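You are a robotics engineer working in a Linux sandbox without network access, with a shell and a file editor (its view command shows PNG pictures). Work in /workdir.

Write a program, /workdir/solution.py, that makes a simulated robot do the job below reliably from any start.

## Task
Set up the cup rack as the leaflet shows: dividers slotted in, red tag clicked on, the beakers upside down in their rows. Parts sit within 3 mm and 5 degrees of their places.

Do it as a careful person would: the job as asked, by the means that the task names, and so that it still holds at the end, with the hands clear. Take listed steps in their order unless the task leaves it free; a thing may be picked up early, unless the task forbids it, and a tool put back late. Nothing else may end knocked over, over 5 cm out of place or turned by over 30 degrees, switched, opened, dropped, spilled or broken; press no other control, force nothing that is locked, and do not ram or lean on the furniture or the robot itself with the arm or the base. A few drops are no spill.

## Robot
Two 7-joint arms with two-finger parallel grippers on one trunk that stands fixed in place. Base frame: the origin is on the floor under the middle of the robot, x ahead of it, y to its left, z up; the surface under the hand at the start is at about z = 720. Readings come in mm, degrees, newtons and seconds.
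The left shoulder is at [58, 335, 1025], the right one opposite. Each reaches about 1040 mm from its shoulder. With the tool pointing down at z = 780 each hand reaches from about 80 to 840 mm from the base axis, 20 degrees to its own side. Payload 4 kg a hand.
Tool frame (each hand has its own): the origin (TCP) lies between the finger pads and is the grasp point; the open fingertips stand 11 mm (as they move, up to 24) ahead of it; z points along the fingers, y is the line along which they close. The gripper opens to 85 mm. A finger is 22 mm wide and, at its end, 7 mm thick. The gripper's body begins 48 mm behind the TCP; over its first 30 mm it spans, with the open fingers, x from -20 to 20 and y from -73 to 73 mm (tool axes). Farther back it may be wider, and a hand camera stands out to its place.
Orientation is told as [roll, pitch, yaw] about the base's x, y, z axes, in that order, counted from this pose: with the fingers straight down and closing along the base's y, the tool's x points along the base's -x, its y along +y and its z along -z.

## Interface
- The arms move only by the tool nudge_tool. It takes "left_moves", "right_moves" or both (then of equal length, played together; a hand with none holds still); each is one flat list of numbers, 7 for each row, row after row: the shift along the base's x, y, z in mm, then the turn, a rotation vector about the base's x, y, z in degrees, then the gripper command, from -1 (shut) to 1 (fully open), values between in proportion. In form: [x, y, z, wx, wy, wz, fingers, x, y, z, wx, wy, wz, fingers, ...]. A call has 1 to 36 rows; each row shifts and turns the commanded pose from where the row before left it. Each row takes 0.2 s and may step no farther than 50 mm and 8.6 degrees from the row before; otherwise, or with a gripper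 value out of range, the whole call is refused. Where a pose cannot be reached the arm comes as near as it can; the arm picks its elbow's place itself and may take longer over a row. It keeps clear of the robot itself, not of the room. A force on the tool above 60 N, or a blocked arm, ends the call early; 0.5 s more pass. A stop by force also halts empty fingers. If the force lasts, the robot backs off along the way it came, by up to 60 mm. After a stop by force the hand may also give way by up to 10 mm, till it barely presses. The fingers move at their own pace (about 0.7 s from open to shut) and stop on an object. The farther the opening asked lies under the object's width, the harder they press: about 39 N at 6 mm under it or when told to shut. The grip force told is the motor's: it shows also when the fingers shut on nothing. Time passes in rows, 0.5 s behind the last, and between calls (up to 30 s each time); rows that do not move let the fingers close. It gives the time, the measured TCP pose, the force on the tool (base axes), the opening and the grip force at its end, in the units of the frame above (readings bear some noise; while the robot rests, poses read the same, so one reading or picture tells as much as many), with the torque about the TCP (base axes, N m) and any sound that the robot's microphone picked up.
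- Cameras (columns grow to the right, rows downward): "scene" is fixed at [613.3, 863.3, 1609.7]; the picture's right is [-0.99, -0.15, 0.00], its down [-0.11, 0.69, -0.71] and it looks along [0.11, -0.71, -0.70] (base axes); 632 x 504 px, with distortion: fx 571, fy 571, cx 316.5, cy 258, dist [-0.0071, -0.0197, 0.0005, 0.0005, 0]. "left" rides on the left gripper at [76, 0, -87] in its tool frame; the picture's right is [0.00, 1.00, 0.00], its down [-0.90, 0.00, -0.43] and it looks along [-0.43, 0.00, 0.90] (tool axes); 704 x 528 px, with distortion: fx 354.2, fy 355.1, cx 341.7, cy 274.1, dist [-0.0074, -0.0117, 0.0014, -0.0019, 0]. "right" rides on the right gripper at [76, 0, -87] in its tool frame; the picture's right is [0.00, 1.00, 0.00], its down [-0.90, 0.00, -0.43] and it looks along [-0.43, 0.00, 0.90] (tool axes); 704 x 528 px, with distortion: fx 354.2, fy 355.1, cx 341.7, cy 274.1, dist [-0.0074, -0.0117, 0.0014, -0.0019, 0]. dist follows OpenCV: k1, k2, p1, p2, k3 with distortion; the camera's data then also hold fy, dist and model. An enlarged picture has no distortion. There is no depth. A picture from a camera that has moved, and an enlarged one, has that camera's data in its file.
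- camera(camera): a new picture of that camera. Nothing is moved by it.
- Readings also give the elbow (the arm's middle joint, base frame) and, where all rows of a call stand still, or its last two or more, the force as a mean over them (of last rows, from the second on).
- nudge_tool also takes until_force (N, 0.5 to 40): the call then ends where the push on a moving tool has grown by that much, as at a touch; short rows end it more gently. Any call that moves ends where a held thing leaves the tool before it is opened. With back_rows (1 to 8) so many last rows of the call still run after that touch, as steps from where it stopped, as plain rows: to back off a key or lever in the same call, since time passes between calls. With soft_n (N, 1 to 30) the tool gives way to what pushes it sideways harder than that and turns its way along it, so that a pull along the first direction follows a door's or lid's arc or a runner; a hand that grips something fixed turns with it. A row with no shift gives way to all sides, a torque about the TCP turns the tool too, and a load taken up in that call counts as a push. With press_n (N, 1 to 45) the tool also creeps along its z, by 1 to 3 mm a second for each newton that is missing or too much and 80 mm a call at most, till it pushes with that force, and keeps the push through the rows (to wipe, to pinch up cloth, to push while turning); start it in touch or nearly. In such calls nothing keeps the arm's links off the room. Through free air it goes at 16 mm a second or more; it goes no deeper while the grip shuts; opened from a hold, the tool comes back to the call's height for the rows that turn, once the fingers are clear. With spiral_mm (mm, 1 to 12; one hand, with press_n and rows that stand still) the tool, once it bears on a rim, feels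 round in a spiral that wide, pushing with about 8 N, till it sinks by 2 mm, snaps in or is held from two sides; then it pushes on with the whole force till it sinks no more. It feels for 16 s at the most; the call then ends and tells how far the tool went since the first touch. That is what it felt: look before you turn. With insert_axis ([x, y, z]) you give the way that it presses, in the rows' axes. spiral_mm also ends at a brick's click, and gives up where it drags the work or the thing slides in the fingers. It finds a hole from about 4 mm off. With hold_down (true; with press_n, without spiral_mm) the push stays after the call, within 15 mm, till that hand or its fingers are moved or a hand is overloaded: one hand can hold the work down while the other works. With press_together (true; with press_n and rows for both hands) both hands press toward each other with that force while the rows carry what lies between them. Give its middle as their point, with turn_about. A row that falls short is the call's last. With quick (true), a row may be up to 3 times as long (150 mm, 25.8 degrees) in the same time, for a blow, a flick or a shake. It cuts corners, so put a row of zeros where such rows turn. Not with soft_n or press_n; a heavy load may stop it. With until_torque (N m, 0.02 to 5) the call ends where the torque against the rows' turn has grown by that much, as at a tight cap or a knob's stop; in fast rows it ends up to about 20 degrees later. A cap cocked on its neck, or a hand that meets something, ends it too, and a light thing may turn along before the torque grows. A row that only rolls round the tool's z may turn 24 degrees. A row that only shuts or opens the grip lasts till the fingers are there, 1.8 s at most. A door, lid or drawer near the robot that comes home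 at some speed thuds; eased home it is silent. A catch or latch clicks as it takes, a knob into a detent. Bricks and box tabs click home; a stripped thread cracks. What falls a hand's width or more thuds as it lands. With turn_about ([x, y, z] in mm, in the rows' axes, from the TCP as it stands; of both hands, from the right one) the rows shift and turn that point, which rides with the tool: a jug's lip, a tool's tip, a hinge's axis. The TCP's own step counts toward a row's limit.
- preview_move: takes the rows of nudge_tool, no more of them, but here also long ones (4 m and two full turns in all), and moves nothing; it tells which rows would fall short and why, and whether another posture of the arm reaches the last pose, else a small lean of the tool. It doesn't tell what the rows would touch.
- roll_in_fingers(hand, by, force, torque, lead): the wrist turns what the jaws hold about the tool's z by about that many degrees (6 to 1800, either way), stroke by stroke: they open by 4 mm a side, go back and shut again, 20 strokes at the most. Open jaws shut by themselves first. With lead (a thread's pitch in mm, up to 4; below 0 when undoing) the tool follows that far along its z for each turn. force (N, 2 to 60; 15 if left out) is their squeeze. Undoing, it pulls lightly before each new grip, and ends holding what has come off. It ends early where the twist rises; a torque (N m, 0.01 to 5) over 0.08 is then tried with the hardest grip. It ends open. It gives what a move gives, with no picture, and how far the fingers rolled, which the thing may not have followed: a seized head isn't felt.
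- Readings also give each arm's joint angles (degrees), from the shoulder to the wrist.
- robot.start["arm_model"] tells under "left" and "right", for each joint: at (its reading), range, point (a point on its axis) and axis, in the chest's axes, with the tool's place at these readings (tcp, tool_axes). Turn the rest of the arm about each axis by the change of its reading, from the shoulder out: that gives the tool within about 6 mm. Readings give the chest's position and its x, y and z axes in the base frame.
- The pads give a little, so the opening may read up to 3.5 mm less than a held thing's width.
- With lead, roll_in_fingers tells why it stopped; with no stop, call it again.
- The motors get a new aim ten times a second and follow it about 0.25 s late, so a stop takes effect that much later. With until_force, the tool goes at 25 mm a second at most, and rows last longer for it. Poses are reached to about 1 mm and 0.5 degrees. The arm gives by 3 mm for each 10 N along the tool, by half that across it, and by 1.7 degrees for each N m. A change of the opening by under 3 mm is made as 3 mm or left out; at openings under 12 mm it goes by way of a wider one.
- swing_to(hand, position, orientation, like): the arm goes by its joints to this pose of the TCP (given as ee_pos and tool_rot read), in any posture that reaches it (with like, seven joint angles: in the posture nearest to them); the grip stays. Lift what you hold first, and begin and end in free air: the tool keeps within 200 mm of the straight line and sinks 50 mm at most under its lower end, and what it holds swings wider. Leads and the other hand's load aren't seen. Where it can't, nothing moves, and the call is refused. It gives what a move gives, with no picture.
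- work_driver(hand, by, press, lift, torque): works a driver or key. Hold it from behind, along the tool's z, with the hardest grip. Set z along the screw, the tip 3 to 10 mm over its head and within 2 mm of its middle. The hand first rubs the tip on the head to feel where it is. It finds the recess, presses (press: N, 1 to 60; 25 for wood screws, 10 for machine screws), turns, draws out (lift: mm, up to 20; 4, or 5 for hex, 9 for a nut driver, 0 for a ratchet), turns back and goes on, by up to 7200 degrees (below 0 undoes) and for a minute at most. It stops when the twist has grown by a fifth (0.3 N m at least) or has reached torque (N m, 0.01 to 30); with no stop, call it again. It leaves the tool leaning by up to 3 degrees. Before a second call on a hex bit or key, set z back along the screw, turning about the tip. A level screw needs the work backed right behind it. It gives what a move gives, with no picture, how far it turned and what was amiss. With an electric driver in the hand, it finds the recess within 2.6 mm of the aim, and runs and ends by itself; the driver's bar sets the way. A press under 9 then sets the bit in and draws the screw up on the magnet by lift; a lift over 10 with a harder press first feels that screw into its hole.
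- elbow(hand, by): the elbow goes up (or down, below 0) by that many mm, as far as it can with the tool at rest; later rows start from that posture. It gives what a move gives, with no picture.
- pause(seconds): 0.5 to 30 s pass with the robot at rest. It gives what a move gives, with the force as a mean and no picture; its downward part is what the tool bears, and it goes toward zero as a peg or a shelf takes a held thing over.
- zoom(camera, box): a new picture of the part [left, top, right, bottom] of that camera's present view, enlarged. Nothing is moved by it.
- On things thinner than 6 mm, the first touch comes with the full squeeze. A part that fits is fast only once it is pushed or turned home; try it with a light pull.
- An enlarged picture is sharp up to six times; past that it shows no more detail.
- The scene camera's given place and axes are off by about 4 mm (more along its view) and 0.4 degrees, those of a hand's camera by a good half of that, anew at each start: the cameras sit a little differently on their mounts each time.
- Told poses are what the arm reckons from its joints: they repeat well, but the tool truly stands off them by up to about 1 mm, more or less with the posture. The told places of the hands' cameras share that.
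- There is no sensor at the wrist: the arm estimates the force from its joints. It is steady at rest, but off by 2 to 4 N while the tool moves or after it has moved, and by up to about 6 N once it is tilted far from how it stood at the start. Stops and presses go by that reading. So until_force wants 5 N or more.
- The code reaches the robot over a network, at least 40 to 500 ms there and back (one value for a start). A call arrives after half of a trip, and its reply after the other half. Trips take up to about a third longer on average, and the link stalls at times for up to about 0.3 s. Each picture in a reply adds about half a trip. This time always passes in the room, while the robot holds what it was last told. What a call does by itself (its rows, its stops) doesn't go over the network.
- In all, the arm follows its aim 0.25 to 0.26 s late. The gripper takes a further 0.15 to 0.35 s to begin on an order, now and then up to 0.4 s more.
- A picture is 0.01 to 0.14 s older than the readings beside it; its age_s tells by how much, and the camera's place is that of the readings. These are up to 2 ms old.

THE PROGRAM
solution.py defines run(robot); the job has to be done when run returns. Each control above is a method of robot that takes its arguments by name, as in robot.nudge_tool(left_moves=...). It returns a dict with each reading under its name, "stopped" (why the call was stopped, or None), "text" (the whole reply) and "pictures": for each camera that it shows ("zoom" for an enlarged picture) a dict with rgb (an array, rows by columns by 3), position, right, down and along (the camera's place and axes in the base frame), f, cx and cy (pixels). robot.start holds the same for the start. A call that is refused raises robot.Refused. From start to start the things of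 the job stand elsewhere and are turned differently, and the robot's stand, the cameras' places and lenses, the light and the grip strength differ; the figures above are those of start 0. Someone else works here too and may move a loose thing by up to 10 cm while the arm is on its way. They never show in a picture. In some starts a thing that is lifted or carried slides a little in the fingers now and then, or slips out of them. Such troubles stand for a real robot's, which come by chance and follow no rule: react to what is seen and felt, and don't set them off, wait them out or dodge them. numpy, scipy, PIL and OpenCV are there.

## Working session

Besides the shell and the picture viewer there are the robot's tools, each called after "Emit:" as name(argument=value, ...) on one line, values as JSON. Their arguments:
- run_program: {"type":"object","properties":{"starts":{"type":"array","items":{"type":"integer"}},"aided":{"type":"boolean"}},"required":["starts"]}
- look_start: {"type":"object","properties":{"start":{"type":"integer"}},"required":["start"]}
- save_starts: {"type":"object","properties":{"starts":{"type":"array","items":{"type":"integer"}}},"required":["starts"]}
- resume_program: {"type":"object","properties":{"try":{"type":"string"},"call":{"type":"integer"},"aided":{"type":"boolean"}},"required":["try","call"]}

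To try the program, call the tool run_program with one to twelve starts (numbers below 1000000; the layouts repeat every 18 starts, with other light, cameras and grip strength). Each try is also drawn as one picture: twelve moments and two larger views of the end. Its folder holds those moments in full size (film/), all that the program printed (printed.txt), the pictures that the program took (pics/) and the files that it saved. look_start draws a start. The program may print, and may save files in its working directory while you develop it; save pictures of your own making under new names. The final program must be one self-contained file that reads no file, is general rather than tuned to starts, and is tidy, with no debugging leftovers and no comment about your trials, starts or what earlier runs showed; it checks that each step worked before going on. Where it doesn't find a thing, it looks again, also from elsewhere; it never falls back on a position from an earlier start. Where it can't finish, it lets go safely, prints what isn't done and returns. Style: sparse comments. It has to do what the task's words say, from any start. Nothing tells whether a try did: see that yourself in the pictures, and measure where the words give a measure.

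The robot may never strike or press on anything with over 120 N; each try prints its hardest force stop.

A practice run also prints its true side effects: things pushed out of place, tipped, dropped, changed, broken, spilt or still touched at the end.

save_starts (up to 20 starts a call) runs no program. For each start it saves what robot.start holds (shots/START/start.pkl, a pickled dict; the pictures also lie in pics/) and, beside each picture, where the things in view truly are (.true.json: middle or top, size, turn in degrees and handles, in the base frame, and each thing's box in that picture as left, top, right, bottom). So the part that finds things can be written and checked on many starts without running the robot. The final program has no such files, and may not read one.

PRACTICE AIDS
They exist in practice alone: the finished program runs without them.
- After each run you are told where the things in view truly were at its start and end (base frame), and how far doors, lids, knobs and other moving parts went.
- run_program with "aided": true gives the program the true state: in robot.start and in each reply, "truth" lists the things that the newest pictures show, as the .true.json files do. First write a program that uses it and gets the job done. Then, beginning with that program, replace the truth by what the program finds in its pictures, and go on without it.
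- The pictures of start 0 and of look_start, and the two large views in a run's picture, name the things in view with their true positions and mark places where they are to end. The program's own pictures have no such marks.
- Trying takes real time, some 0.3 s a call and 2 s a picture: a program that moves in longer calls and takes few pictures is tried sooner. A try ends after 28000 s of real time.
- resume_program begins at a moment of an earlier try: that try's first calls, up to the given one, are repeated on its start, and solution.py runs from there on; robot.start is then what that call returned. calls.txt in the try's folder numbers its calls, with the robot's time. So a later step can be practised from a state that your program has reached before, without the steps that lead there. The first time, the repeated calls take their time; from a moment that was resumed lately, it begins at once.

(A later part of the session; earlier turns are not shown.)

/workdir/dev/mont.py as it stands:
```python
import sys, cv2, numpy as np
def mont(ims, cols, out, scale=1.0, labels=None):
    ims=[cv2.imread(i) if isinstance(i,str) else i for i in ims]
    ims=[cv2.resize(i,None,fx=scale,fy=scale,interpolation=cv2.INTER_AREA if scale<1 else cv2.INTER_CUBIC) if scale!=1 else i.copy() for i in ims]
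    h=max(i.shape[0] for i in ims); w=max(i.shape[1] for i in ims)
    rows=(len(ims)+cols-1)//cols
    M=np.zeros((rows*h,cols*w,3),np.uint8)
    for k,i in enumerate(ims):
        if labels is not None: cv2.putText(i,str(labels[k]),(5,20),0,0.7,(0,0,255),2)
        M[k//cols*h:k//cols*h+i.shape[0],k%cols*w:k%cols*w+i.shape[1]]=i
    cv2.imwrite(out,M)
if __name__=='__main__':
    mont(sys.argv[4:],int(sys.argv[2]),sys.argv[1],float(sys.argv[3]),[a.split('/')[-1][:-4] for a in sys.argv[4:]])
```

Emit:
run_program(starts=[0,1,3,4,5,6,7,12,13,15,16], aided=true)

```text
start 0: the program ran to its end; ended at 33 s after 17 calls; force stops 0; side effects: none; picture: runs/010_start0/film.png
truly, at the start (base frame, mm): 
truly, at the end (base frame, mm): 
61, -185, 764), ('green', 762, -258, 765), ('green', 834, -183, 764), ('green', 835, -257, 764), ('white', 614, -187, 761), ('white', 616, -261, 761), ('white', 617, -336, 761), ('white', 764, -333, 761)] []
  7.9 move right 4 rows to [ 677.3 -258.8 1036.7] off [ 0.7 -0.7 -0.1] 0.44 w 85.3 F [1.  1.4 0.4] q [ 7. 33.  2. 64. -2. 68.  2.]   
noted [727.42, 32.78, 718.43] ypr [-90.18, -0.19, -0.09] [('brown', 688, -186, 765), ('brown', 690, -260, 764), ('brown', 691, -333, 764), ('brown', 837, -331, 763), ('green', 761, -185, 764), ('green', 762, -258, 764), ('green', 834, -183, 764), ('green', 835, -257, 764), ('white', 614, -187, 761), ('white', 616, -261, 761), ('white', 617, -335, 761), ('white', 764, -333, 761)] []
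  13.3 move left 19 rows to [ 369.5  514.9 1020. ] off [ 0.8 -0.6 -0.2] 0.33 w 85.3 F [ 0.3  0.6 -0.5] q [-30.   2.   1. 110.   0.  57.   1.]   
  16.2 move right 7 rows to [ 418.3 -335.1 1020. ] off [ 1.1 -0.5  0.2] 0.39 w 85.3 F [-0.2 -0.5  1. ] q [  2.   2.   4. 110.  -1.  57.   2.]   
  19.6 move left 9 rows to [ 688.2  332.2 1024.7] off [0.4 0.2 0.2] 0.06 w 85.3 F [ 0.   0.3 -0.2] q [ -6.  36. -12.  63.   8.  68.  -4.]   
noted [727.42, 32.78, 718.43] ypr [-90.18, -0.19, -0.09] [('long', 718, 367, 747), ('long', 721, 405, 747), ('short', 745, 246, 747), ('short', 748, 286, 747), ('short', 751, 326, 747)] []
  22.6 move left 7 rows to [ 683.7   54.7 1021.7] off [ 0.3 -0.3  0.2] 0.30 w 85.3 F [ 0.4 -0.1  0.1] q [ 18.  45. -16.  47.  12.  75.  -5.]   
noted [726.88, 34.12, 719.07] ypr [-90.2, -0.23, 0.22] [('short', 751, 324, 747), ('brown', 687, -184, 765), ('green', 760, -183, 764), ('white', 613, -187, 761)] []
  26.4 move left 6 rows to [518.5 171.9 984.7] off [ 1.5 -0.4 -1. ] 0.24 w 85.3 F [1.4 0.1 1.4] q [  4.  19. -19.  99.   9.  49.  -7.]   
noted [726.88, 34.12, 719.07] ypr [-90.2, -0.23, 0.22] [] []
  29.1 move left 3 rows to [576.2 289.  984.4] off [ 0.9 -1.9  0.3] 0.45 w 85.3 F [ 0.4  1.  -0.6] q [ -5.  22. -13.  93.   7.  50.  -5.]   
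noted [726.88, 34.12, 719.07] ypr [-90.2, -0.23, 0.22] [] [array([565.2,  81.7, 730. ])]
  32.7 move left 7 rows to [612.5 108.5 833.9] off [ 0.9 -0.9 -0.4] 0.30 w 85.3 F [ 1.5  0.3 -0.6] q [ 13.  45. -15.  83.  14.  44.  -6.]   
  flat tag [564.52, 79.01, 725.97] ypr [26.78, -0.0, 90.0] 0.9846153846153847
  seams [13.3100004196167, 0.07999999821186066, 0.10999999940395355, 0.09000000357627869] shades [0.0, 0.0, 0.0, 0.0]
TAG [564.52, 79.01, 725.97] ypr [26.78, -0.0, 90.0] mouth 116.77755430438312

start 1: the program ran to its end; ended at 20 s after 8 calls; force stops 0; side effects: none; picture: runs/010_start1/film.png
truly, at the start (base frame, mm): 
truly, at the end (base frame, mm): 
  camera error left [ 1.3 -1.7 -1.4] [ 1.3 -1.7 -1.4]
  camera error right [-0.1  2.4  3.3] [-0.1  2.4  3.3]
  4.9 move right 20 rows to [ 717.9 -195.3 1023.7] off [ 0.  -0.6 -0.5] 0.17 w 85.2 F [-1.5 -0.5 -0.9] q [ 26.  38.  14.  62.   7.  61. -40.]   
noted [711.32, 39.51, 718.92] ypr [-93.34, -0.22, -0.05] [('brown', 687, -346, 763), ('brown', 695, -272, 765), ('brown', 702, -198, 766), ('brown', 833, -361, 762), ('green', 767, -279, 763), ('green', 775, -205, 765), ('green', 840, -287, 763), ('green', 847, -213, 764), ('white', 614, -338, 762), ('white', 621, -265, 762), ('white', 629, -191, 761), ('white', 760, -354, 761)] [array([544.3, -26.6, 730. ])]
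  11.9 move left 23 rows to [ 670.7  325.5 1011.7] off [-0.6  0.4  0.1] 0.25 w 85.2 F [-1.5 -2.5  2. ] q [ 14.  27.  21.  84. -16.  47.  13.]   
noted [711.32, 39.51, 718.92] ypr [-93.34, -0.22, -0.05] [('long', 727, 376, 747), ('long', 727, 413, 747), ('short', 762, 297, 747), ('short', 762, 257, 747), ('short', 762, 336, 747)] [array([541.9, -23. , 730. ]), array([544.3, -26.6, 730. ])]
  15.6 move left 7 rows to [ 692.2   51.5 1021.7] off [-0.6  1.   1.4] 0.22 w 85.2 F [-0.7 -1.5  0.3] q [ 29.  45.  16.  46. -12.  76.   6.]   
noted [709.05, 38.32, 718.35] ypr [-93.22, -0.3, 0.19] [('short', 762, 334, 747), ('short', 762, 294, 747), ('short', 769, 256, 747)] [array([542.8, -26.6, 730. ]), array([541.9, -23. , 730. ]), array([544.3, -26.6, 730. ])]
  20.1 move left 6 rows to [596.4 -46.5 828.2] off [-1.  -0.6  0.6] 0.26 w 85.2 F [ 0.9 -0.3  0.1] q [ 39.  61.  11.  47. -10.  75.   6.]   
  flat tag [539.79, -25.84, 725.97] ypr [84.09, -0.0, 90.0] 0.9692307692307692
  seams [4.019999980926514, 0.10000000149011612, 0.10999999940395355, 0.1599999964237213] shades [0.0, 0.0, 0.0, 0.0]
TAG [539.79, -25.84, 725.97] ypr [84.09, -0.0, 90.0] mouth 174.09167536511575

start 3: the program ran to its end; ended at 26 s after 13 calls; force stops 0; side effects: none; picture: runs/010_start3/film.png
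truly, at the start (base frame, mm): 
truly, at the end (base frame, mm): 
  camera error left [-2.3 -0.3  1.8] [-2.3 -0.3  1.8]
  camera error right [-1.3  3.   0.6] [-1.3  3.   0.6]
  4.8 move right 20 rows to [ 715.3 -220.  1023.7] off [-0.8 -0.4 -0.6] 0.40 w 85.3 F [-0.3 -1.4  0.3] q [ 33.  39.  33.  64.  -8.  61. -31.]   
noted [726.07, -16.19, 719.35] ypr [-89.78, 0.23, -0.28] [('brown', 692, -386, 763), ('brown', 693, -312, 764), ('brown', 694, -238, 765), ('brown', 839, -388, 762), ('green', 766, -313, 764), ('green', 767, -239, 764), ('green', 839, -314, 764), ('green', 839, -240, 765), ('white', 619, -387, 761), ('white', 621, -238, 762), ('white', 766, -388, 761)] []
  8.3 move right 4 rows to [ 687.8 -314.7 1036.7] off [-0.8  0.3 -0.9] 0.11 w 85.3 F [ 0.   0.2 -0.1] q [ 11.  35.  20.  63. -14.  70.   9.]   
noted [726.07, -16.19, 719.35] ypr [-89.78, 0.23, -0.28] [('brown', 692, -385, 764), ('brown', 693, -312, 764), ('brown', 694, -238, 765), ('brown', 838, -387, 763), ('green', 766, -313, 764), ('green', 766, -239, 764), ('green', 838, -313, 764), ('green', 839, -240, 765), ('white', 619, -385, 762), ('white', 619, -311, 761), ('white', 620, -237, 762), ('white', 765, -387, 762)] []
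  13.9 move left 21 rows to [ 408.8  242.1 1020. ] off [ 0.4  1.5 -0.7] 0.40 w 85.3 F [ 0.6 -1.4  0.3] q [ 12.   2.  -1. 110.  -1.  57.   2.]   
  16.9 move right 8 rows to [ 374.  -154.8 1020. ] off [-0.5 -0.1 -0.6] 0.14 w 85.3 F [ 0.3 -0.3  0.2] q [ 36.   2.   8. 111.  -1.  57.   2.]   
  19.4 move left 6 rows to [ 658.8  301.5 1011.7] off [ 0.8  0.9 -0.3] 0.14 w 85.3 F [ 1.5 -0.6  0. ] q [ 5. 25.  4. 86. -3. 45.  3.]   
noted [726.07, -16.19, 719.35] ypr [-89.78, 0.23, -0.28] [('long', 725, 330, 747), ('long', 724, 368, 747), ('short', 762, 251, 747), ('short', 761, 291, 747), ('short', 763, 211, 747)] [array([560.1,  45.8, 730. ])]
  22.3 move left 8 rows to [ 691.9   12.7 1021.9] off [ 0.1  0.3 -0.7] 0.31 w 85.3 F [ 1.5 -1.   1. ] q [27. 49.  1. 38. -0. 79.  1.]   
noted [727.43, -15.01, 718.91] ypr [-89.82, -0.08, 0.15] [('short', 765, 289, 747), ('short', 748, 329, 747)] [array([561.4,  41.3, 730. ]), array([560.1,  45.8, 730. ])]
  25.5 move left 6 rows to [609.7  14.1 828.5] off [ 0.1  0.9 -1.2] 0.23 w 85.3 F [0.2 0.  1.2] q [30. 58. -0. 54.  0. 71.  1.]   
  flat tag [557.85, 42.51, 725.97] ypr [58.22, -0.0, 90.0] 0.9922480620155039
  seams [0.14000000059604645, 5.28000020980835, 0.11999999731779099, 0.10000000149011612] shades [0.0, 0.0, 0.0, 0.0]
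TAG [557.85, 42.51, 725.97] ypr [148.22, 0.0, 90.0] mouth -121.78174370517117

start 4: the program ran to its end; ended at 41 s after 21 calls; force stops 1, the hardest at 60 N; side effects: none; picture: runs/010_start4/film.png
truly, at the start (base frame, mm): 
truly, at the end (base frame, mm): 
 -0.5 -2.6] q [ 17.  16.  -1. 101.   0.  48.   0.]   
noted [724.82, 34.96, 718.61] ypr [-90.13, -0.16, -0.13] [('brown', 690, -183, 765), ('brown', 692, -257, 765), ('brown', 695, -331, 763), ('white', 618, -185, 763), ('white', 620, -259, 762), ('white', 622, -334, 761)] []
  32.0 move left 5 rows to [ 605.    25.6 1026.7] off [-1.8 -0.9 -1.1] 0.13 w 85.3 F [-1.5  0.8  0.3] q [33. 34.  7. 65. -5. 67.  3.]   
noted [724.82, 34.96, 718.61] ypr [-90.13, -0.16, -0.13] [('short', 761, 248, 747), ('brown', 689, -181, 764), ('white', 616, -185, 760)] []
  34.8 move right 3 rows to [ 537.6 -280.6 1026.7] off [-1.4 -0.3 -1.3] 0.29 w 85.3 F [-1.7 -0.6 -0.4] q [ 8. 14.  4. 96. -2. 55.  2.]   
noted [724.82, 34.96, 718.61] ypr [-90.13, -0.16, -0.13] [('brown', 690, -183, 766), ('brown', 692, -257, 766), ('brown', 694, -331, 765), ('white', 618, -184, 762), ('white', 620, -259, 761), ('white', 622, -333, 762)] []
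  37.5 move left 6 rows to [ 537.6  280.6 1026.7] off [-2.6  0.3  0.2] 0.36 w 85.3 F [-0.2 -0.4  0.1] q [18. 14. 16. 96. -6. 56.  6.]   
noted [724.82, 34.96, 718.61] ypr [-90.13, -0.16, -0.13] [('short', 688, 407, 747), ('short', 686, 368, 747)] []
  40.8 move right 6 rows to [ 370.6 -476.6 1026.7] off [28.4 46.5  2.5] 5.14 w 84.1 F [-0.8  1.2 -1.2] q [ -2.  -3.  13. 115.   2.  53.  -5.]  stopped in row 6 (right hand): the force on the tool passed its limit at 60 N (the readings are from after the stop); the commanded pose is now the measured one 
Traceback (most recent call last):
  File "solution.py", line 1158, in run
    t = b.find_tag()
  File "solution.py", line 1143, in find_tag
    self.search(around, lambda: any(world.outside(p) < 30 for p in self.tag_places))
    ~~~~~~~~~~~^^^^^^^^^^^^^^^^^^^^^^^^^^^^^^^^^^^^^^^^^^^^^^^^^^^^^^^^^^^^^^^^^^^^^
  File "solution.py", line 1060, in search
    view = self.look_down(place)
  File "solution.py", line 998, in look_down
    self.enter(way, FULL_OPENING)
    ~~~~~~~~~~^^^^^^^^^^^^^^^^^^^
  File "solution.py", line 943, in enter
    return self.reach(arm, [*way.lead, way.poses[0]], pace, opening)
           ~~~~~~~~~~^^^^^^^^^^^^^^^^^^^^^^^^^^^^^^^^^^^^^^^^^^^^^^^
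  File "solution.py", line 932, in reach
    raise Trouble(f"the {arm.side} hand did not arrive ({reply['stopped'] or 'out of reach'})")
<run_path>.Trouble: the right hand did not arrive (stopped in row 6 (right hand): the force on the tool passed its limit at 60 N (the readings are from after the stop); the commanded pose is now the measured one)

start 5: the program ran to its end; ended at 19 s after 8 calls; force stops 0; side effects: none; picture: runs/010_start5/film.png
truly, at the start (base frame, mm): 
truly, at the end (base frame, mm): 
  camera error left [ 1.2  2.4 -2.3] [ 1.2  2.4 -2.3]
  camera error right [ 3.   2.1 -4.2] [ 3.   2.1 -4.2]
  6.1 move right 26 rows to [ 699.2 -266.4 1023.7] off [0.2 1.6 0.9] 0.37 w 85.2 F [-0.5  0.9 -1.3] q [ 16.  31.  18.  75. -13.  52.   9.]   
noted [728.0, -14.97, 719.58] ypr [-90.14, 0.01, -0.21] [('brown', 692, -365, 764), ('brown', 694, -292, 764), ('brown', 696, -218, 765), ('brown', 838, -370, 762), ('green', 767, -294, 764), ('green', 769, -220, 764), ('green', 840, -296, 763), ('green', 842, -222, 764), ('white', 618, -364, 761), ('white', 620, -290, 761), ('white', 622, -215, 762), ('white', 765, -369, 760)] []
  12.8 move left 23 rows to [ 650.8  305.  1011.7] off [ 0.8 -1.6 -0.3] 0.25 w 85.2 F [ 1.6 -0.9  1.4] q [ 4. 24.  2. 88. -2. 44.  2.]   
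noted [728.0, -14.97, 719.58] ypr [-90.14, 0.01, -0.21] [('long', 714, 334, 747), ('long', 714, 371, 747), ('short', 749, 294, 747), ('short', 748, 254, 747), ('short', 749, 215, 747)] [array([568.7,  63.7, 730. ])]
  15.8 move left 8 rows to [ 686.    23.3 1021.7] off [ 0.4 -0.6 -0.9] 0.52 w 85.2 F [1.6 1.8 1.3] q [25. 47. -3. 41.  3. 78. -1.]   
noted [724.16, -15.28, 718.62] ypr [-90.17, -0.16, -0.09] [('short', 753, 294, 747), ('brown', 692, -217, 764), ('green', 765, -219, 764), ('white', 618, -218, 759)] [array([568.7,  63.7, 730. ])]
  19.1 move left 6 rows to [615.5  33.7 828.5] off [ 1. -1. -1.] 0.24 w 85.2 F [2.5 0.1 2.7] q [27. 57. -3. 54.  3. 71. -1.]   
  flat tag [567.77, 60.33, 725.98] ypr [9.34, -0.0, 90.0] 0.9923076923076923
  seams [0.1899999976158142, 0.1599999964237213, 0.17000000178813934, 8.970000267028809] shades [0.0, 0.0, 0.0, 0.21]
TAG [567.77, 60.33, 725.98] ypr [-80.66, 0.0, 90.0] mouth 9.341448885327582

start 6: the program ran to its end; ended at 18 s after 8 calls; force stops 0; side effects: none; picture: runs/010_start6/film.png
truly, at the start (base frame, mm): 
truly, at the end (base frame, mm): 
  camera error left [ 1.5  2.4 -2.4] [ 1.5  2.4 -2.4]
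  camera error right [ 1.4 -1.5 -1.1] [ 1.4 -1.5 -1.1]
  4.9 move right 20 rows to [ 696.1 -234.3 1023.7] off [-0.5 -0.2 -1.1] 0.24 w 85.2 F [ 0.1 -1.  -1.1] q [ 24.  34.  15.  69.   8.  59. -42.]   
noted [715.42, -3.71, 718.56] ypr [-86.64, -0.01, -0.25] [('brown', 686, -391, 762), ('brown', 687, -317, 764), ('brown', 689, -243, 764), ('brown', 832, -395, 761), ('green', 760, -318, 764), ('green', 761, -245, 764), ('green', 833, -320, 763), ('green', 834, -246, 763), ('white', 612, -391, 760), ('white', 614, -316, 762), ('white', 615, -242, 762), ('white', 759, -393, 761)] []
  11.4 move left 22 rows to [ 700.4  280.4 1024.7] off [ 0.5 -1.2 -0.8] 0.10 w 85.2 F [-0.1  1.3  0.4] q [ 16.  38.  24.  61. -17.  70.  10.]   
noted [715.42, -3.71, 718.56] ypr [-86.64, -0.01, -0.25] [('long', 730, 319, 747), ('long', 730, 357, 747), ('short', 766, 280, 747), ('short', 767, 201, 747), ('short', 766, 240, 747)] []
  14.3 move left 7 rows to [ 691.7    4.8 1021.5] off [ 1.2 -1.1 -0.8] 0.23 w 85.2 F [1.7 1.6 0.7] q [ 33.  50.  18.  37. -15.  80.   6.]   
noted [716.02, -6.5, 717.53] ypr [-86.61, 0.02, 0.07] [('short', 767, 277, 747), ('short', 757, 317, 747), ('white', 616, -245, 761)] [array([539.4, 130.7, 730. ])]
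  17.9 move left 7 rows to [583.4  94.4 828.2] off [ 1.6 -1.3 -0.9] 0.26 w 85.2 F [ 1.3  2.6 -0.2] q [ 34.  50.  18.  72. -16.  63.  10.]   
  flat tag [537.06, 132.08, 725.98] ypr [52.63, 0.0, 90.0] 0.6307692307692307
  seams [0.07000000029802322, 0.05999999865889549, 0.09000000357627869, 6.050000190734863] shades [0.0, 0.0, 0.0, 0.0]
TAG [537.06, 132.08, 725.98] ypr [-37.37, -0.0, 90.0] mouth 52.62885979307405

start 7: the program ran to its end; ended at 24 s after 13 calls; force stops 0; side effects: none; picture: runs/010_start7/film.png
truly, at the start (base frame, mm): 
truly, at the end (base frame, mm): 
 -0.4]
  3.6 move right 14 rows to [ 424.4 -587.9 1023.7] off [-0.3 -0.3  0.3] 0.28 w 85.0 F [ 0.3  0.7 -0.2] q [ -9.   9.  17. 107.  20.  49. -57.]   
noted [584.21, -443.92, 719.0] ypr [-135.4, 0.19, -0.53] [('brown', 289, -694, 762), ('brown', 340, -639, 764), ('brown', 390, -585, 765), ('brown', 396, -793, 761), ('green', 393, -688, 764), ('green', 443, -634, 764), ('green', 447, -738, 763), ('green', 497, -683, 764), ('white', 235, -645, 761), ('white', 335, -535, 762), ('white', 342, -744, 761)] []
  6.9 move right 4 rows to [ 338.  -633.  1036.7] off [-0.3 -1.   0.3] 0.14 w 85.0 F [-0.1 -0.8 -0.2] q [-44.   5.   4. 105.  -1.  56.   2.]   
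noted [584.21, -443.92, 719.0] ypr [-135.4, 0.19, -0.53] [('brown', 289, -694, 765), ('brown', 339, -640, 764), ('brown', 388, -585, 765), ('brown', 396, -793, 763), ('green', 392, -689, 764), ('green', 442, -635, 763), ('green', 445, -738, 763), ('green', 495, -684, 763), ('white', 234, -644, 762), ('white', 284, -590, 762), ('white', 335, -535, 762), ('white', 342, -744, 761)] []
  12.0 move left 16 rows to [ 243.8   22.3 1020. ] off [-0.1 -1.1  0.5] 0.13 w 85.0 F [-0.1 -3.   1.8] q [ 74.   2.  16. 111.  -1.  58.   2.]   
  13.2 move right 2 rows to [ 314.7 -589.9 1020. ] off [-0.4 -0.2  0.7] 0.48 w 85.0 F [ 0.2 -1.4  0.6] q [-43.   2.   3. 110.  -0.  57.   1.]   
  16.9 move right 12 rows to [ 711.1 -276.7 1011.7] off [-0.8  0.5 -0.1] 0.31 w 85.0 F [-1.8 -2.4 -1.9] q [ -4.  33. -16.  74.  12.  50.  -8.]   
noted [584.21, -443.92, 719.0] ypr [-135.4, 0.19, -0.53] [('long', 819, -210, 747), ('long', 846, -184, 747), ('short', 815, -263, 747), ('short', 786, -292, 747), ('short', 758, -319, 747)] [array([ 523.6, -265.3,  730. ])]
  19.6 move right 6 rows to [ 534.5 -447.1 1021.8] off [-1.4 -1.   0.7] 0.17 w 85.0 F [-0.8  0.4 -1.5] q [-23.  16. -11.  94.   4.  55.  -3.]   
noted [584.12, -445.72, 718.75] ypr [-135.4, -0.24, -0.06] [('green', 393, -690, 764), ('green', 444, -636, 764), ('green', 497, -685, 763), ('white', 335, -537, 763)] [array([ 520.5, -263.9,  730. ]), array([ 523.6, -265.3,  730. ])]
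  23.5 move left 9 rows to [ 505.4 -143.3  819.9] off [ 0.2 -1.6  1.1] 0.32 w 85.0 F [-0.8 -2.4  2. ] q [ 48.  44.   5.  94. -26.  15.  30.]   
  flat tag [521.74, -258.44, 725.98] ypr [88.97, -0.0, 90.0] 0.8692307692307693
  seams [4.610000133514404, 0.1599999964237213, 0.10000000149011612, 0.2800000011920929] shades [0.0, 0.0, 0.0, 0.0]
TAG [521.74, -258.44, 725.98] ypr [88.97, -0.0, 90.0] mouth 178.96646623945935

start 12: the program ran to its end; ended at 27 s after 10 calls; force stops 0; side effects: none; picture: runs/010_start12/film.png
truly, at the start (base frame, mm): 
truly, at the end (base frame, mm): 
  camera error left [ 3.3  1.1 -3. ] [ 3.3  1.1 -3. ]
  camera error right [ 0.8  0.8 -2.4] [ 0.8  0.8 -2.4]
  6.3 move right 26 rows to [ 691.1 -276.9 1023.7] off [-0.1 -0.5 -0.9] 0.35 w 85.1 F [-0.1  1.6 -2.8] q [ 16.  29.  18.  78. -13.  50.  10.]   
noted [725.41, -24.51, 717.46] ypr [-89.99, 0.42, -0.12] [('brown', 686, -377, 764), ('brown', 688, -303, 764), ('brown', 690, -230, 764), ('brown', 832, -381, 762), ('green', 760, -305, 765), ('green', 762, -231, 763), ('green', 833, -307, 763), ('green', 835, -233, 763), ('white', 613, -376, 762), ('white', 615, -302, 762), ('white', 616, -228, 763), ('white', 759, -379, 762)] []
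  13.6 move left 22 rows to [ 684.4  287.9 1024.7] off [1.1 0.3 0.2] 0.36 w 85.1 F [-1.  -0.4 -0.8] q [ 9. 35. 11. 64. -8. 67.  5.]   
noted [725.41, -24.51, 717.46] ypr [-89.99, 0.42, -0.12] [('long', 719, 317, 747), ('long', 721, 355, 747), ('short', 750, 236, 747), ('short', 748, 196, 747), ('short', 753, 276, 747)] []
  17.3 move left 7 rows to [ 685.3    9.7 1021.7] off [0.7 0.5 0.2] 0.29 w 85.1 F [-0.6 -0.5 -0.5] q [29. 48.  7. 40. -6. 78.  3.]   
noted [726.75, -15.82, 719.04] ypr [-90.06, -0.03, -0.13] [('short', 755, 276, 747), ('brown', 692, -230, 764), ('green', 764, -232, 764), ('white', 617, -231, 760)] []
  21.6 move left 6 rows to [519.8 125.9 986.1] off [-0.1  2.1  0.6] 0.31 w 85.1 F [-0.4 -1.  -0.6] q [28. 19.  6. 96. -3. 50.  4.]   
noted [726.75, -15.82, 719.04] ypr [-90.06, -0.03, -0.13] [('short', 743, 275, 747)] [array([626.3, 279. , 730. ])]
  25.9 move left 9 rows to [657.4 335.  837.9] off [0.8 1.5 0.4] 0.24 w 85.1 F [-1.8  0.5  0.8] q [  4.  43.   9.  85. -12.  41.  17.]   
Traceback (most recent call last):
  File "solution.py", line 1158, in run
    t = b.find_tag()
  File "solution.py", line 1151, in find_tag
    raise Trouble("the tag was not found")
<run_path>.Trouble: the tag was not found

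start 13: the program ran to its end; ended at 20 s after 8 calls; force stops 0; side effects: none; picture: runs/010_start13/film.png
truly, at the start (base frame, mm): 
truly, at the end (base frame, mm): 
  camera error left [ 0.   1.3 -1.8] [ 0.   1.3 -1.8]
  camera error right [ 1.5  3.  -0.1] [ 1.5  3.  -0.1]
  5.3 move right 20 rows to [ 694.9 -216.8 1023.7] off [ 0.4 -1.4 -0.1] 0.12 w 85.2 F [-1.6 -1.   0.8] q [ 25.  34.  14.  69.   8.  59. -41.]   
noted [687.69, -2.43, 718.83] ypr [-88.56, 0.19, -0.38] [('brown', 687, -249, 765), ('brown', 694, -322, 764), ('brown', 702, -396, 762), ('brown', 847, -382, 762), ('green', 759, -242, 764), ('green', 767, -315, 765), ('green', 832, -234, 764), ('green', 839, -308, 764), ('white', 614, -257, 762), ('white', 622, -330, 763), ('white', 629, -404, 762), ('white', 774, -389, 762)] [array([870.3,  45.2, 730. ])]
  12.0 move left 22 rows to [ 696.4  284.1 1024.7] off [-0.3 -0.1  1.1] 0.11 w 85.2 F [ 0.3 -2.4  0.6] q [ 14.  37.  22.  62. -15.  70.  10.]   
noted [687.69, -2.43, 718.83] ypr [-88.56, 0.19, -0.38] [('long', 726, 332, 747), ('long', 725, 370, 747), ('short', 766, 214, 747), ('short', 764, 253, 747), ('short', 763, 293, 747)] [array([868.7,  53.8, 730. ]), array([870.3,  45.2, 730. ])]
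  15.2 move left 7 rows to [ 693.5   10.4 1021.9] off [0.  0.7 0.2] 0.53 w 85.2 F [ 0.2 -0.7 -1. ] q [ 32.  49.  17.  37. -14.  80.   5.]   
noted [687.64, 0.21, 718.85] ypr [-88.33, -0.0, 0.44] [('short', 766, 293, 747), ('short', 749, 332, 747)] [array([869.4,  51. , 730. ]), array([868.7,  53.8, 730. ]), array([870.3,  45.2, 730. ])]
  19.3 move left 9 rows to [834.4 184.6 802. ] off [0.  0.9 0.8] 0.11 w 85.2 F [ 0.6 -0.9 -0.3] q [  7.  65.   6.  48. -28.  48.  31.]   
  flat tag [869.07, 50.62, 725.97] ypr [87.86, -0.0, 90.0] 0.9153846153846154
  seams [0.17000000178813934, 12.859999656677246, 0.12999999523162842, 0.28999999165534973] shades [0.0, 0.0, 0.0, 0.0]
TAG [869.07, 50.62, 725.97] ypr [177.86, -0.0, 90.0] mouth -92.13543446631378

start 15: the program ran to its end; ended at 24 s after 13 calls; force stops 0; side effects: none; picture: runs/010_start15/film.png
truly, at the start (base frame, mm): 
truly, at the end (base frame, mm): 
4  1.8 -3.2]
  3.6 move right 14 rows to [ 409.5 -583.6 1023.7] off [ 1.1  0.9 -0.3] 0.25 w 85.3 F [ 0.9  1.3 -1.5] q [-30.   8.  -7. 108.  25.  50. -63.]   
noted [574.25, -452.37, 720.32] ypr [-134.83, 0.18, -0.34] [('brown', 277, -687, 763), ('brown', 335, -640, 764), ('brown', 368, -801, 763), ('brown', 392, -594, 764), ('green', 380, -697, 764), ('green', 426, -754, 764), ('green', 438, -651, 764), ('green', 483, -708, 764), ('white', 230, -630, 761), ('white', 322, -744, 762), ('white', 346, -537, 762)] [array([ 424.1, -365.9,  730. ])]
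  6.6 move right 4 rows to [ 328.8 -638.1 1036.7] off [0.4 0.5 0.8] 0.27 w 85.3 F [-0.1  1.7 -0.3] q [-64.   6. -16. 105.   2.  56.  -1.]   
noted [574.25, -452.37, 720.32] ypr [-134.83, 0.18, -0.34] [('brown', 276, -686, 765), ('brown', 333, -640, 764), ('brown', 367, -800, 763), ('brown', 391, -594, 765), ('green', 379, -696, 764), ('green', 424, -753, 764), ('green', 436, -650, 765), ('green', 482, -707, 765), ('white', 229, -629, 762), ('white', 287, -582, 762), ('white', 321, -743, 762), ('white', 345, -536, 763)] [array([ 424.1, -365.9,  730. ])]
  11.3 move left 16 rows to [ 243.7   22.1 1020. ] off [-0.7 -0.3  0.2] 0.16 w 85.3 F [-0.1  0.1  1.2] q [ 60.   2.   2. 111.  -0.  57.   1.]   
  12.5 move right 2 rows to [ 310.  -587.4 1020. ] off [0.  0.5 0.2] 0.29 w 85.3 F [ 0.8 -1.6 -1. ] q [-62.   2. -17. 110.   1.  57.   0.]   
  16.6 move right 12 rows to [ 699.4 -252.1 1011.7] off [ 0.2 -1.1 -0.2] 0.23 w 85.3 F [-0.7  0.7  0.4] q [-13.  35. -35.  76.  28.  52. -18.]   
noted [574.25, -452.37, 720.32] ypr [-134.83, 0.18, -0.34] [('long', 798, -207, 747), ('long', 822, -177, 747), ('short', 801, -260, 747), ('short', 775, -291, 747), ('short', 750, -321, 747)] [array([ 424.1, -365.9,  730. ])]
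  19.9 move right 6 rows to [ 522.3 -447.2 1022.1] off [1.4 0.2 0.1] 0.29 w 85.3 F [ 0.   0.2 -0.1] q [-41.  18. -35.  95.  14.  56. -11.]   
noted [572.97, -451.89, 719.83] ypr [-134.96, -0.0, -0.13] [('brown', 333, -640, 763), ('green', 437, -650, 764)] [array([ 424.6, -363.8,  730. ]), array([ 424.1, -365.9,  730. ])]
  24.2 move left 10 rows to [ 460.2 -247.9  821.8] off [-0.5  0.   0.6] 0.05 w 85.3 F [-0.1 -0.7  1.9] q [53. 50. -0. 77. -8. 28. 15.]   
  flat tag [423.6, -364.4, 725.98] ypr [85.25, 0.0, 90.0] 0.7615384615384615
  seams [0.03999999910593033, 0.029999999329447746, 0.05999999865889549, 6.380000114440918] shades [0.0, 0.0, 0.0, 0.0]
TAG [423.6, -364.4, 725.98] ypr [-4.75, 0.0, 90.0] mouth 85.2505425709877

start 16: the program ran to its end; ended at 28 s after 13 calls; force stops 0; side effects: none; picture: runs/010_start16/film.png
truly, at the start (base frame, mm): 
truly, at the end (base frame, mm): 
a error left [ 1.5 -0.7  0.5] [ 1.5 -0.7  0.5]
  camera error right [-0.6  0.6  2.1] [-0.6  0.6  2.1]
  5.8 move right 25 rows to [ 662.8 -301.5 1023.7] off [ 1.2  1.1 -0.4] 0.22 w 85.1 F [ 0.8  0.7 -0.8] q [ 5. 25.  4. 84. -3. 47.  3.]   
noted [724.45, -67.19, 718.77] ypr [-89.94, 0.16, -0.23] [('brown', 689, -426, 764), ('brown', 691, -352, 765), ('brown', 692, -278, 764), ('brown', 836, -429, 762), ('green', 763, -353, 765), ('green', 765, -279, 764), ('green', 837, -354, 763), ('green', 838, -280, 763), ('white', 617, -351, 763), ('white', 619, -276, 763), ('white', 762, -427, 763)] []
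  8.6 move right 2 rows to [ 685.3 -345.1 1036.7] off [ 0.5  0.9 -0. ] 0.14 w 85.1 F [ 0.   1.7 -0.4] q [ 1. 34.  5. 62. -4. 69.  3.]   
noted [724.45, -67.19, 718.77] ypr [-89.94, 0.16, -0.23] [('brown', 689, -425, 765), ('brown', 690, -351, 765), ('brown', 691, -278, 765), ('brown', 835, -428, 763), ('green', 763, -353, 764), ('green', 764, -279, 764), ('green', 836, -354, 764), ('green', 837, -280, 764), ('white', 616, -424, 763), ('white', 617, -350, 763), ('white', 618, -276, 763), ('white', 762, -427, 762)] []
  14.6 move left 21 rows to [ 409.5  241.8 1020. ] off [-0.8 -0.2  0.1] 0.28 w 85.1 F [ 0.2  0.8 -1.4] q [ 16.   2.   2. 110.  -0.  58.   1.]   
  16.8 move right 6 rows to [ 421.6 -335.3 1020. ] off [0.2 1.  0.5] 0.22 w 85.1 F [ 0.9  1.4 -0.5] q [  3.   2.   4. 110.  -0.  57.   2.]   
  19.3 move left 7 rows to [ 684.3  231.8 1024.7] off [ 0.2 -0.  -0.2] 0.42 w 85.1 F [ 0.1  0.9 -0.4] q [ 19.  38.  13.  59.  -1.  72. -32.]   
noted [724.45, -67.19, 718.77] ypr [-89.94, 0.16, -0.23] [('long', 727, 270, 747), ('long', 727, 308, 747), ('short', 762, 151, 747), ('short', 762, 230, 747), ('short', 762, 191, 747)] [array([543.1, 188.7, 730. ])]
  23.5 move right 9 rows to [ 689.2  -80.3 1022.1] off [ 0.3 -0.3  0.4] 0.15 w 85.1 F [ 0.5  1.  -0.5] q [20. 43. -4. 50.  3. 73. -1.]   
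noted [724.64, -68.22, 719.25] ypr [-89.94, -0.25, -0.14] [('short', 755, 145, 747), ('brown', 692, -278, 764), ('green', 765, -279, 765), ('green', 838, -280, 764)] [array([543.1, 188.7, 730. ])]
  27.2 move left 7 rows to [584.9 144.  827.5] off [-0.4 -0.5 -1. ] 0.10 w 85.1 F [ 0.   0.4 -1.4] q [19. 47. -1. 77.  0. 58. -3.]   
  flat tag [540.32, 186.26, 725.98] ypr [52.33, 0.0, 90.0] 0.7307692307692307
  seams [0.1599999964237213, 0.1899999976158142, 5.25, 0.1599999964237213] shades [0.0, 0.0, 0.08, 0.0]
TAG [540.32, 186.26, 725.98] ypr [-127.67, -0.0, 90.0] mouth -37.674953228532424
```

```bash
cd /workdir; ls runs/010_start4/pics runs/010_start12/pics | grep png | tr '\n' ' '; python3 dev/mont.py dev/a.png 3 0.8 $(ls runs/010_start4/pics/*left.png | sed -n 2,5p) runs/010_start12/pics/*zoom.png runs/010_start6/pics/*zoom.png
```

```text
000_left.png 000_right.png 000_scene.png 003_right.png 006_left.png 008_left.png 011_left.png 013_zoom.png 000_left.png 000_right.png 000_scene.png 003_right.png 006_left.png 008_left.png 011_left.png 013_left.png 016_left.png 018_right.png 021_left.png 023_right.png 026_left.png 
```

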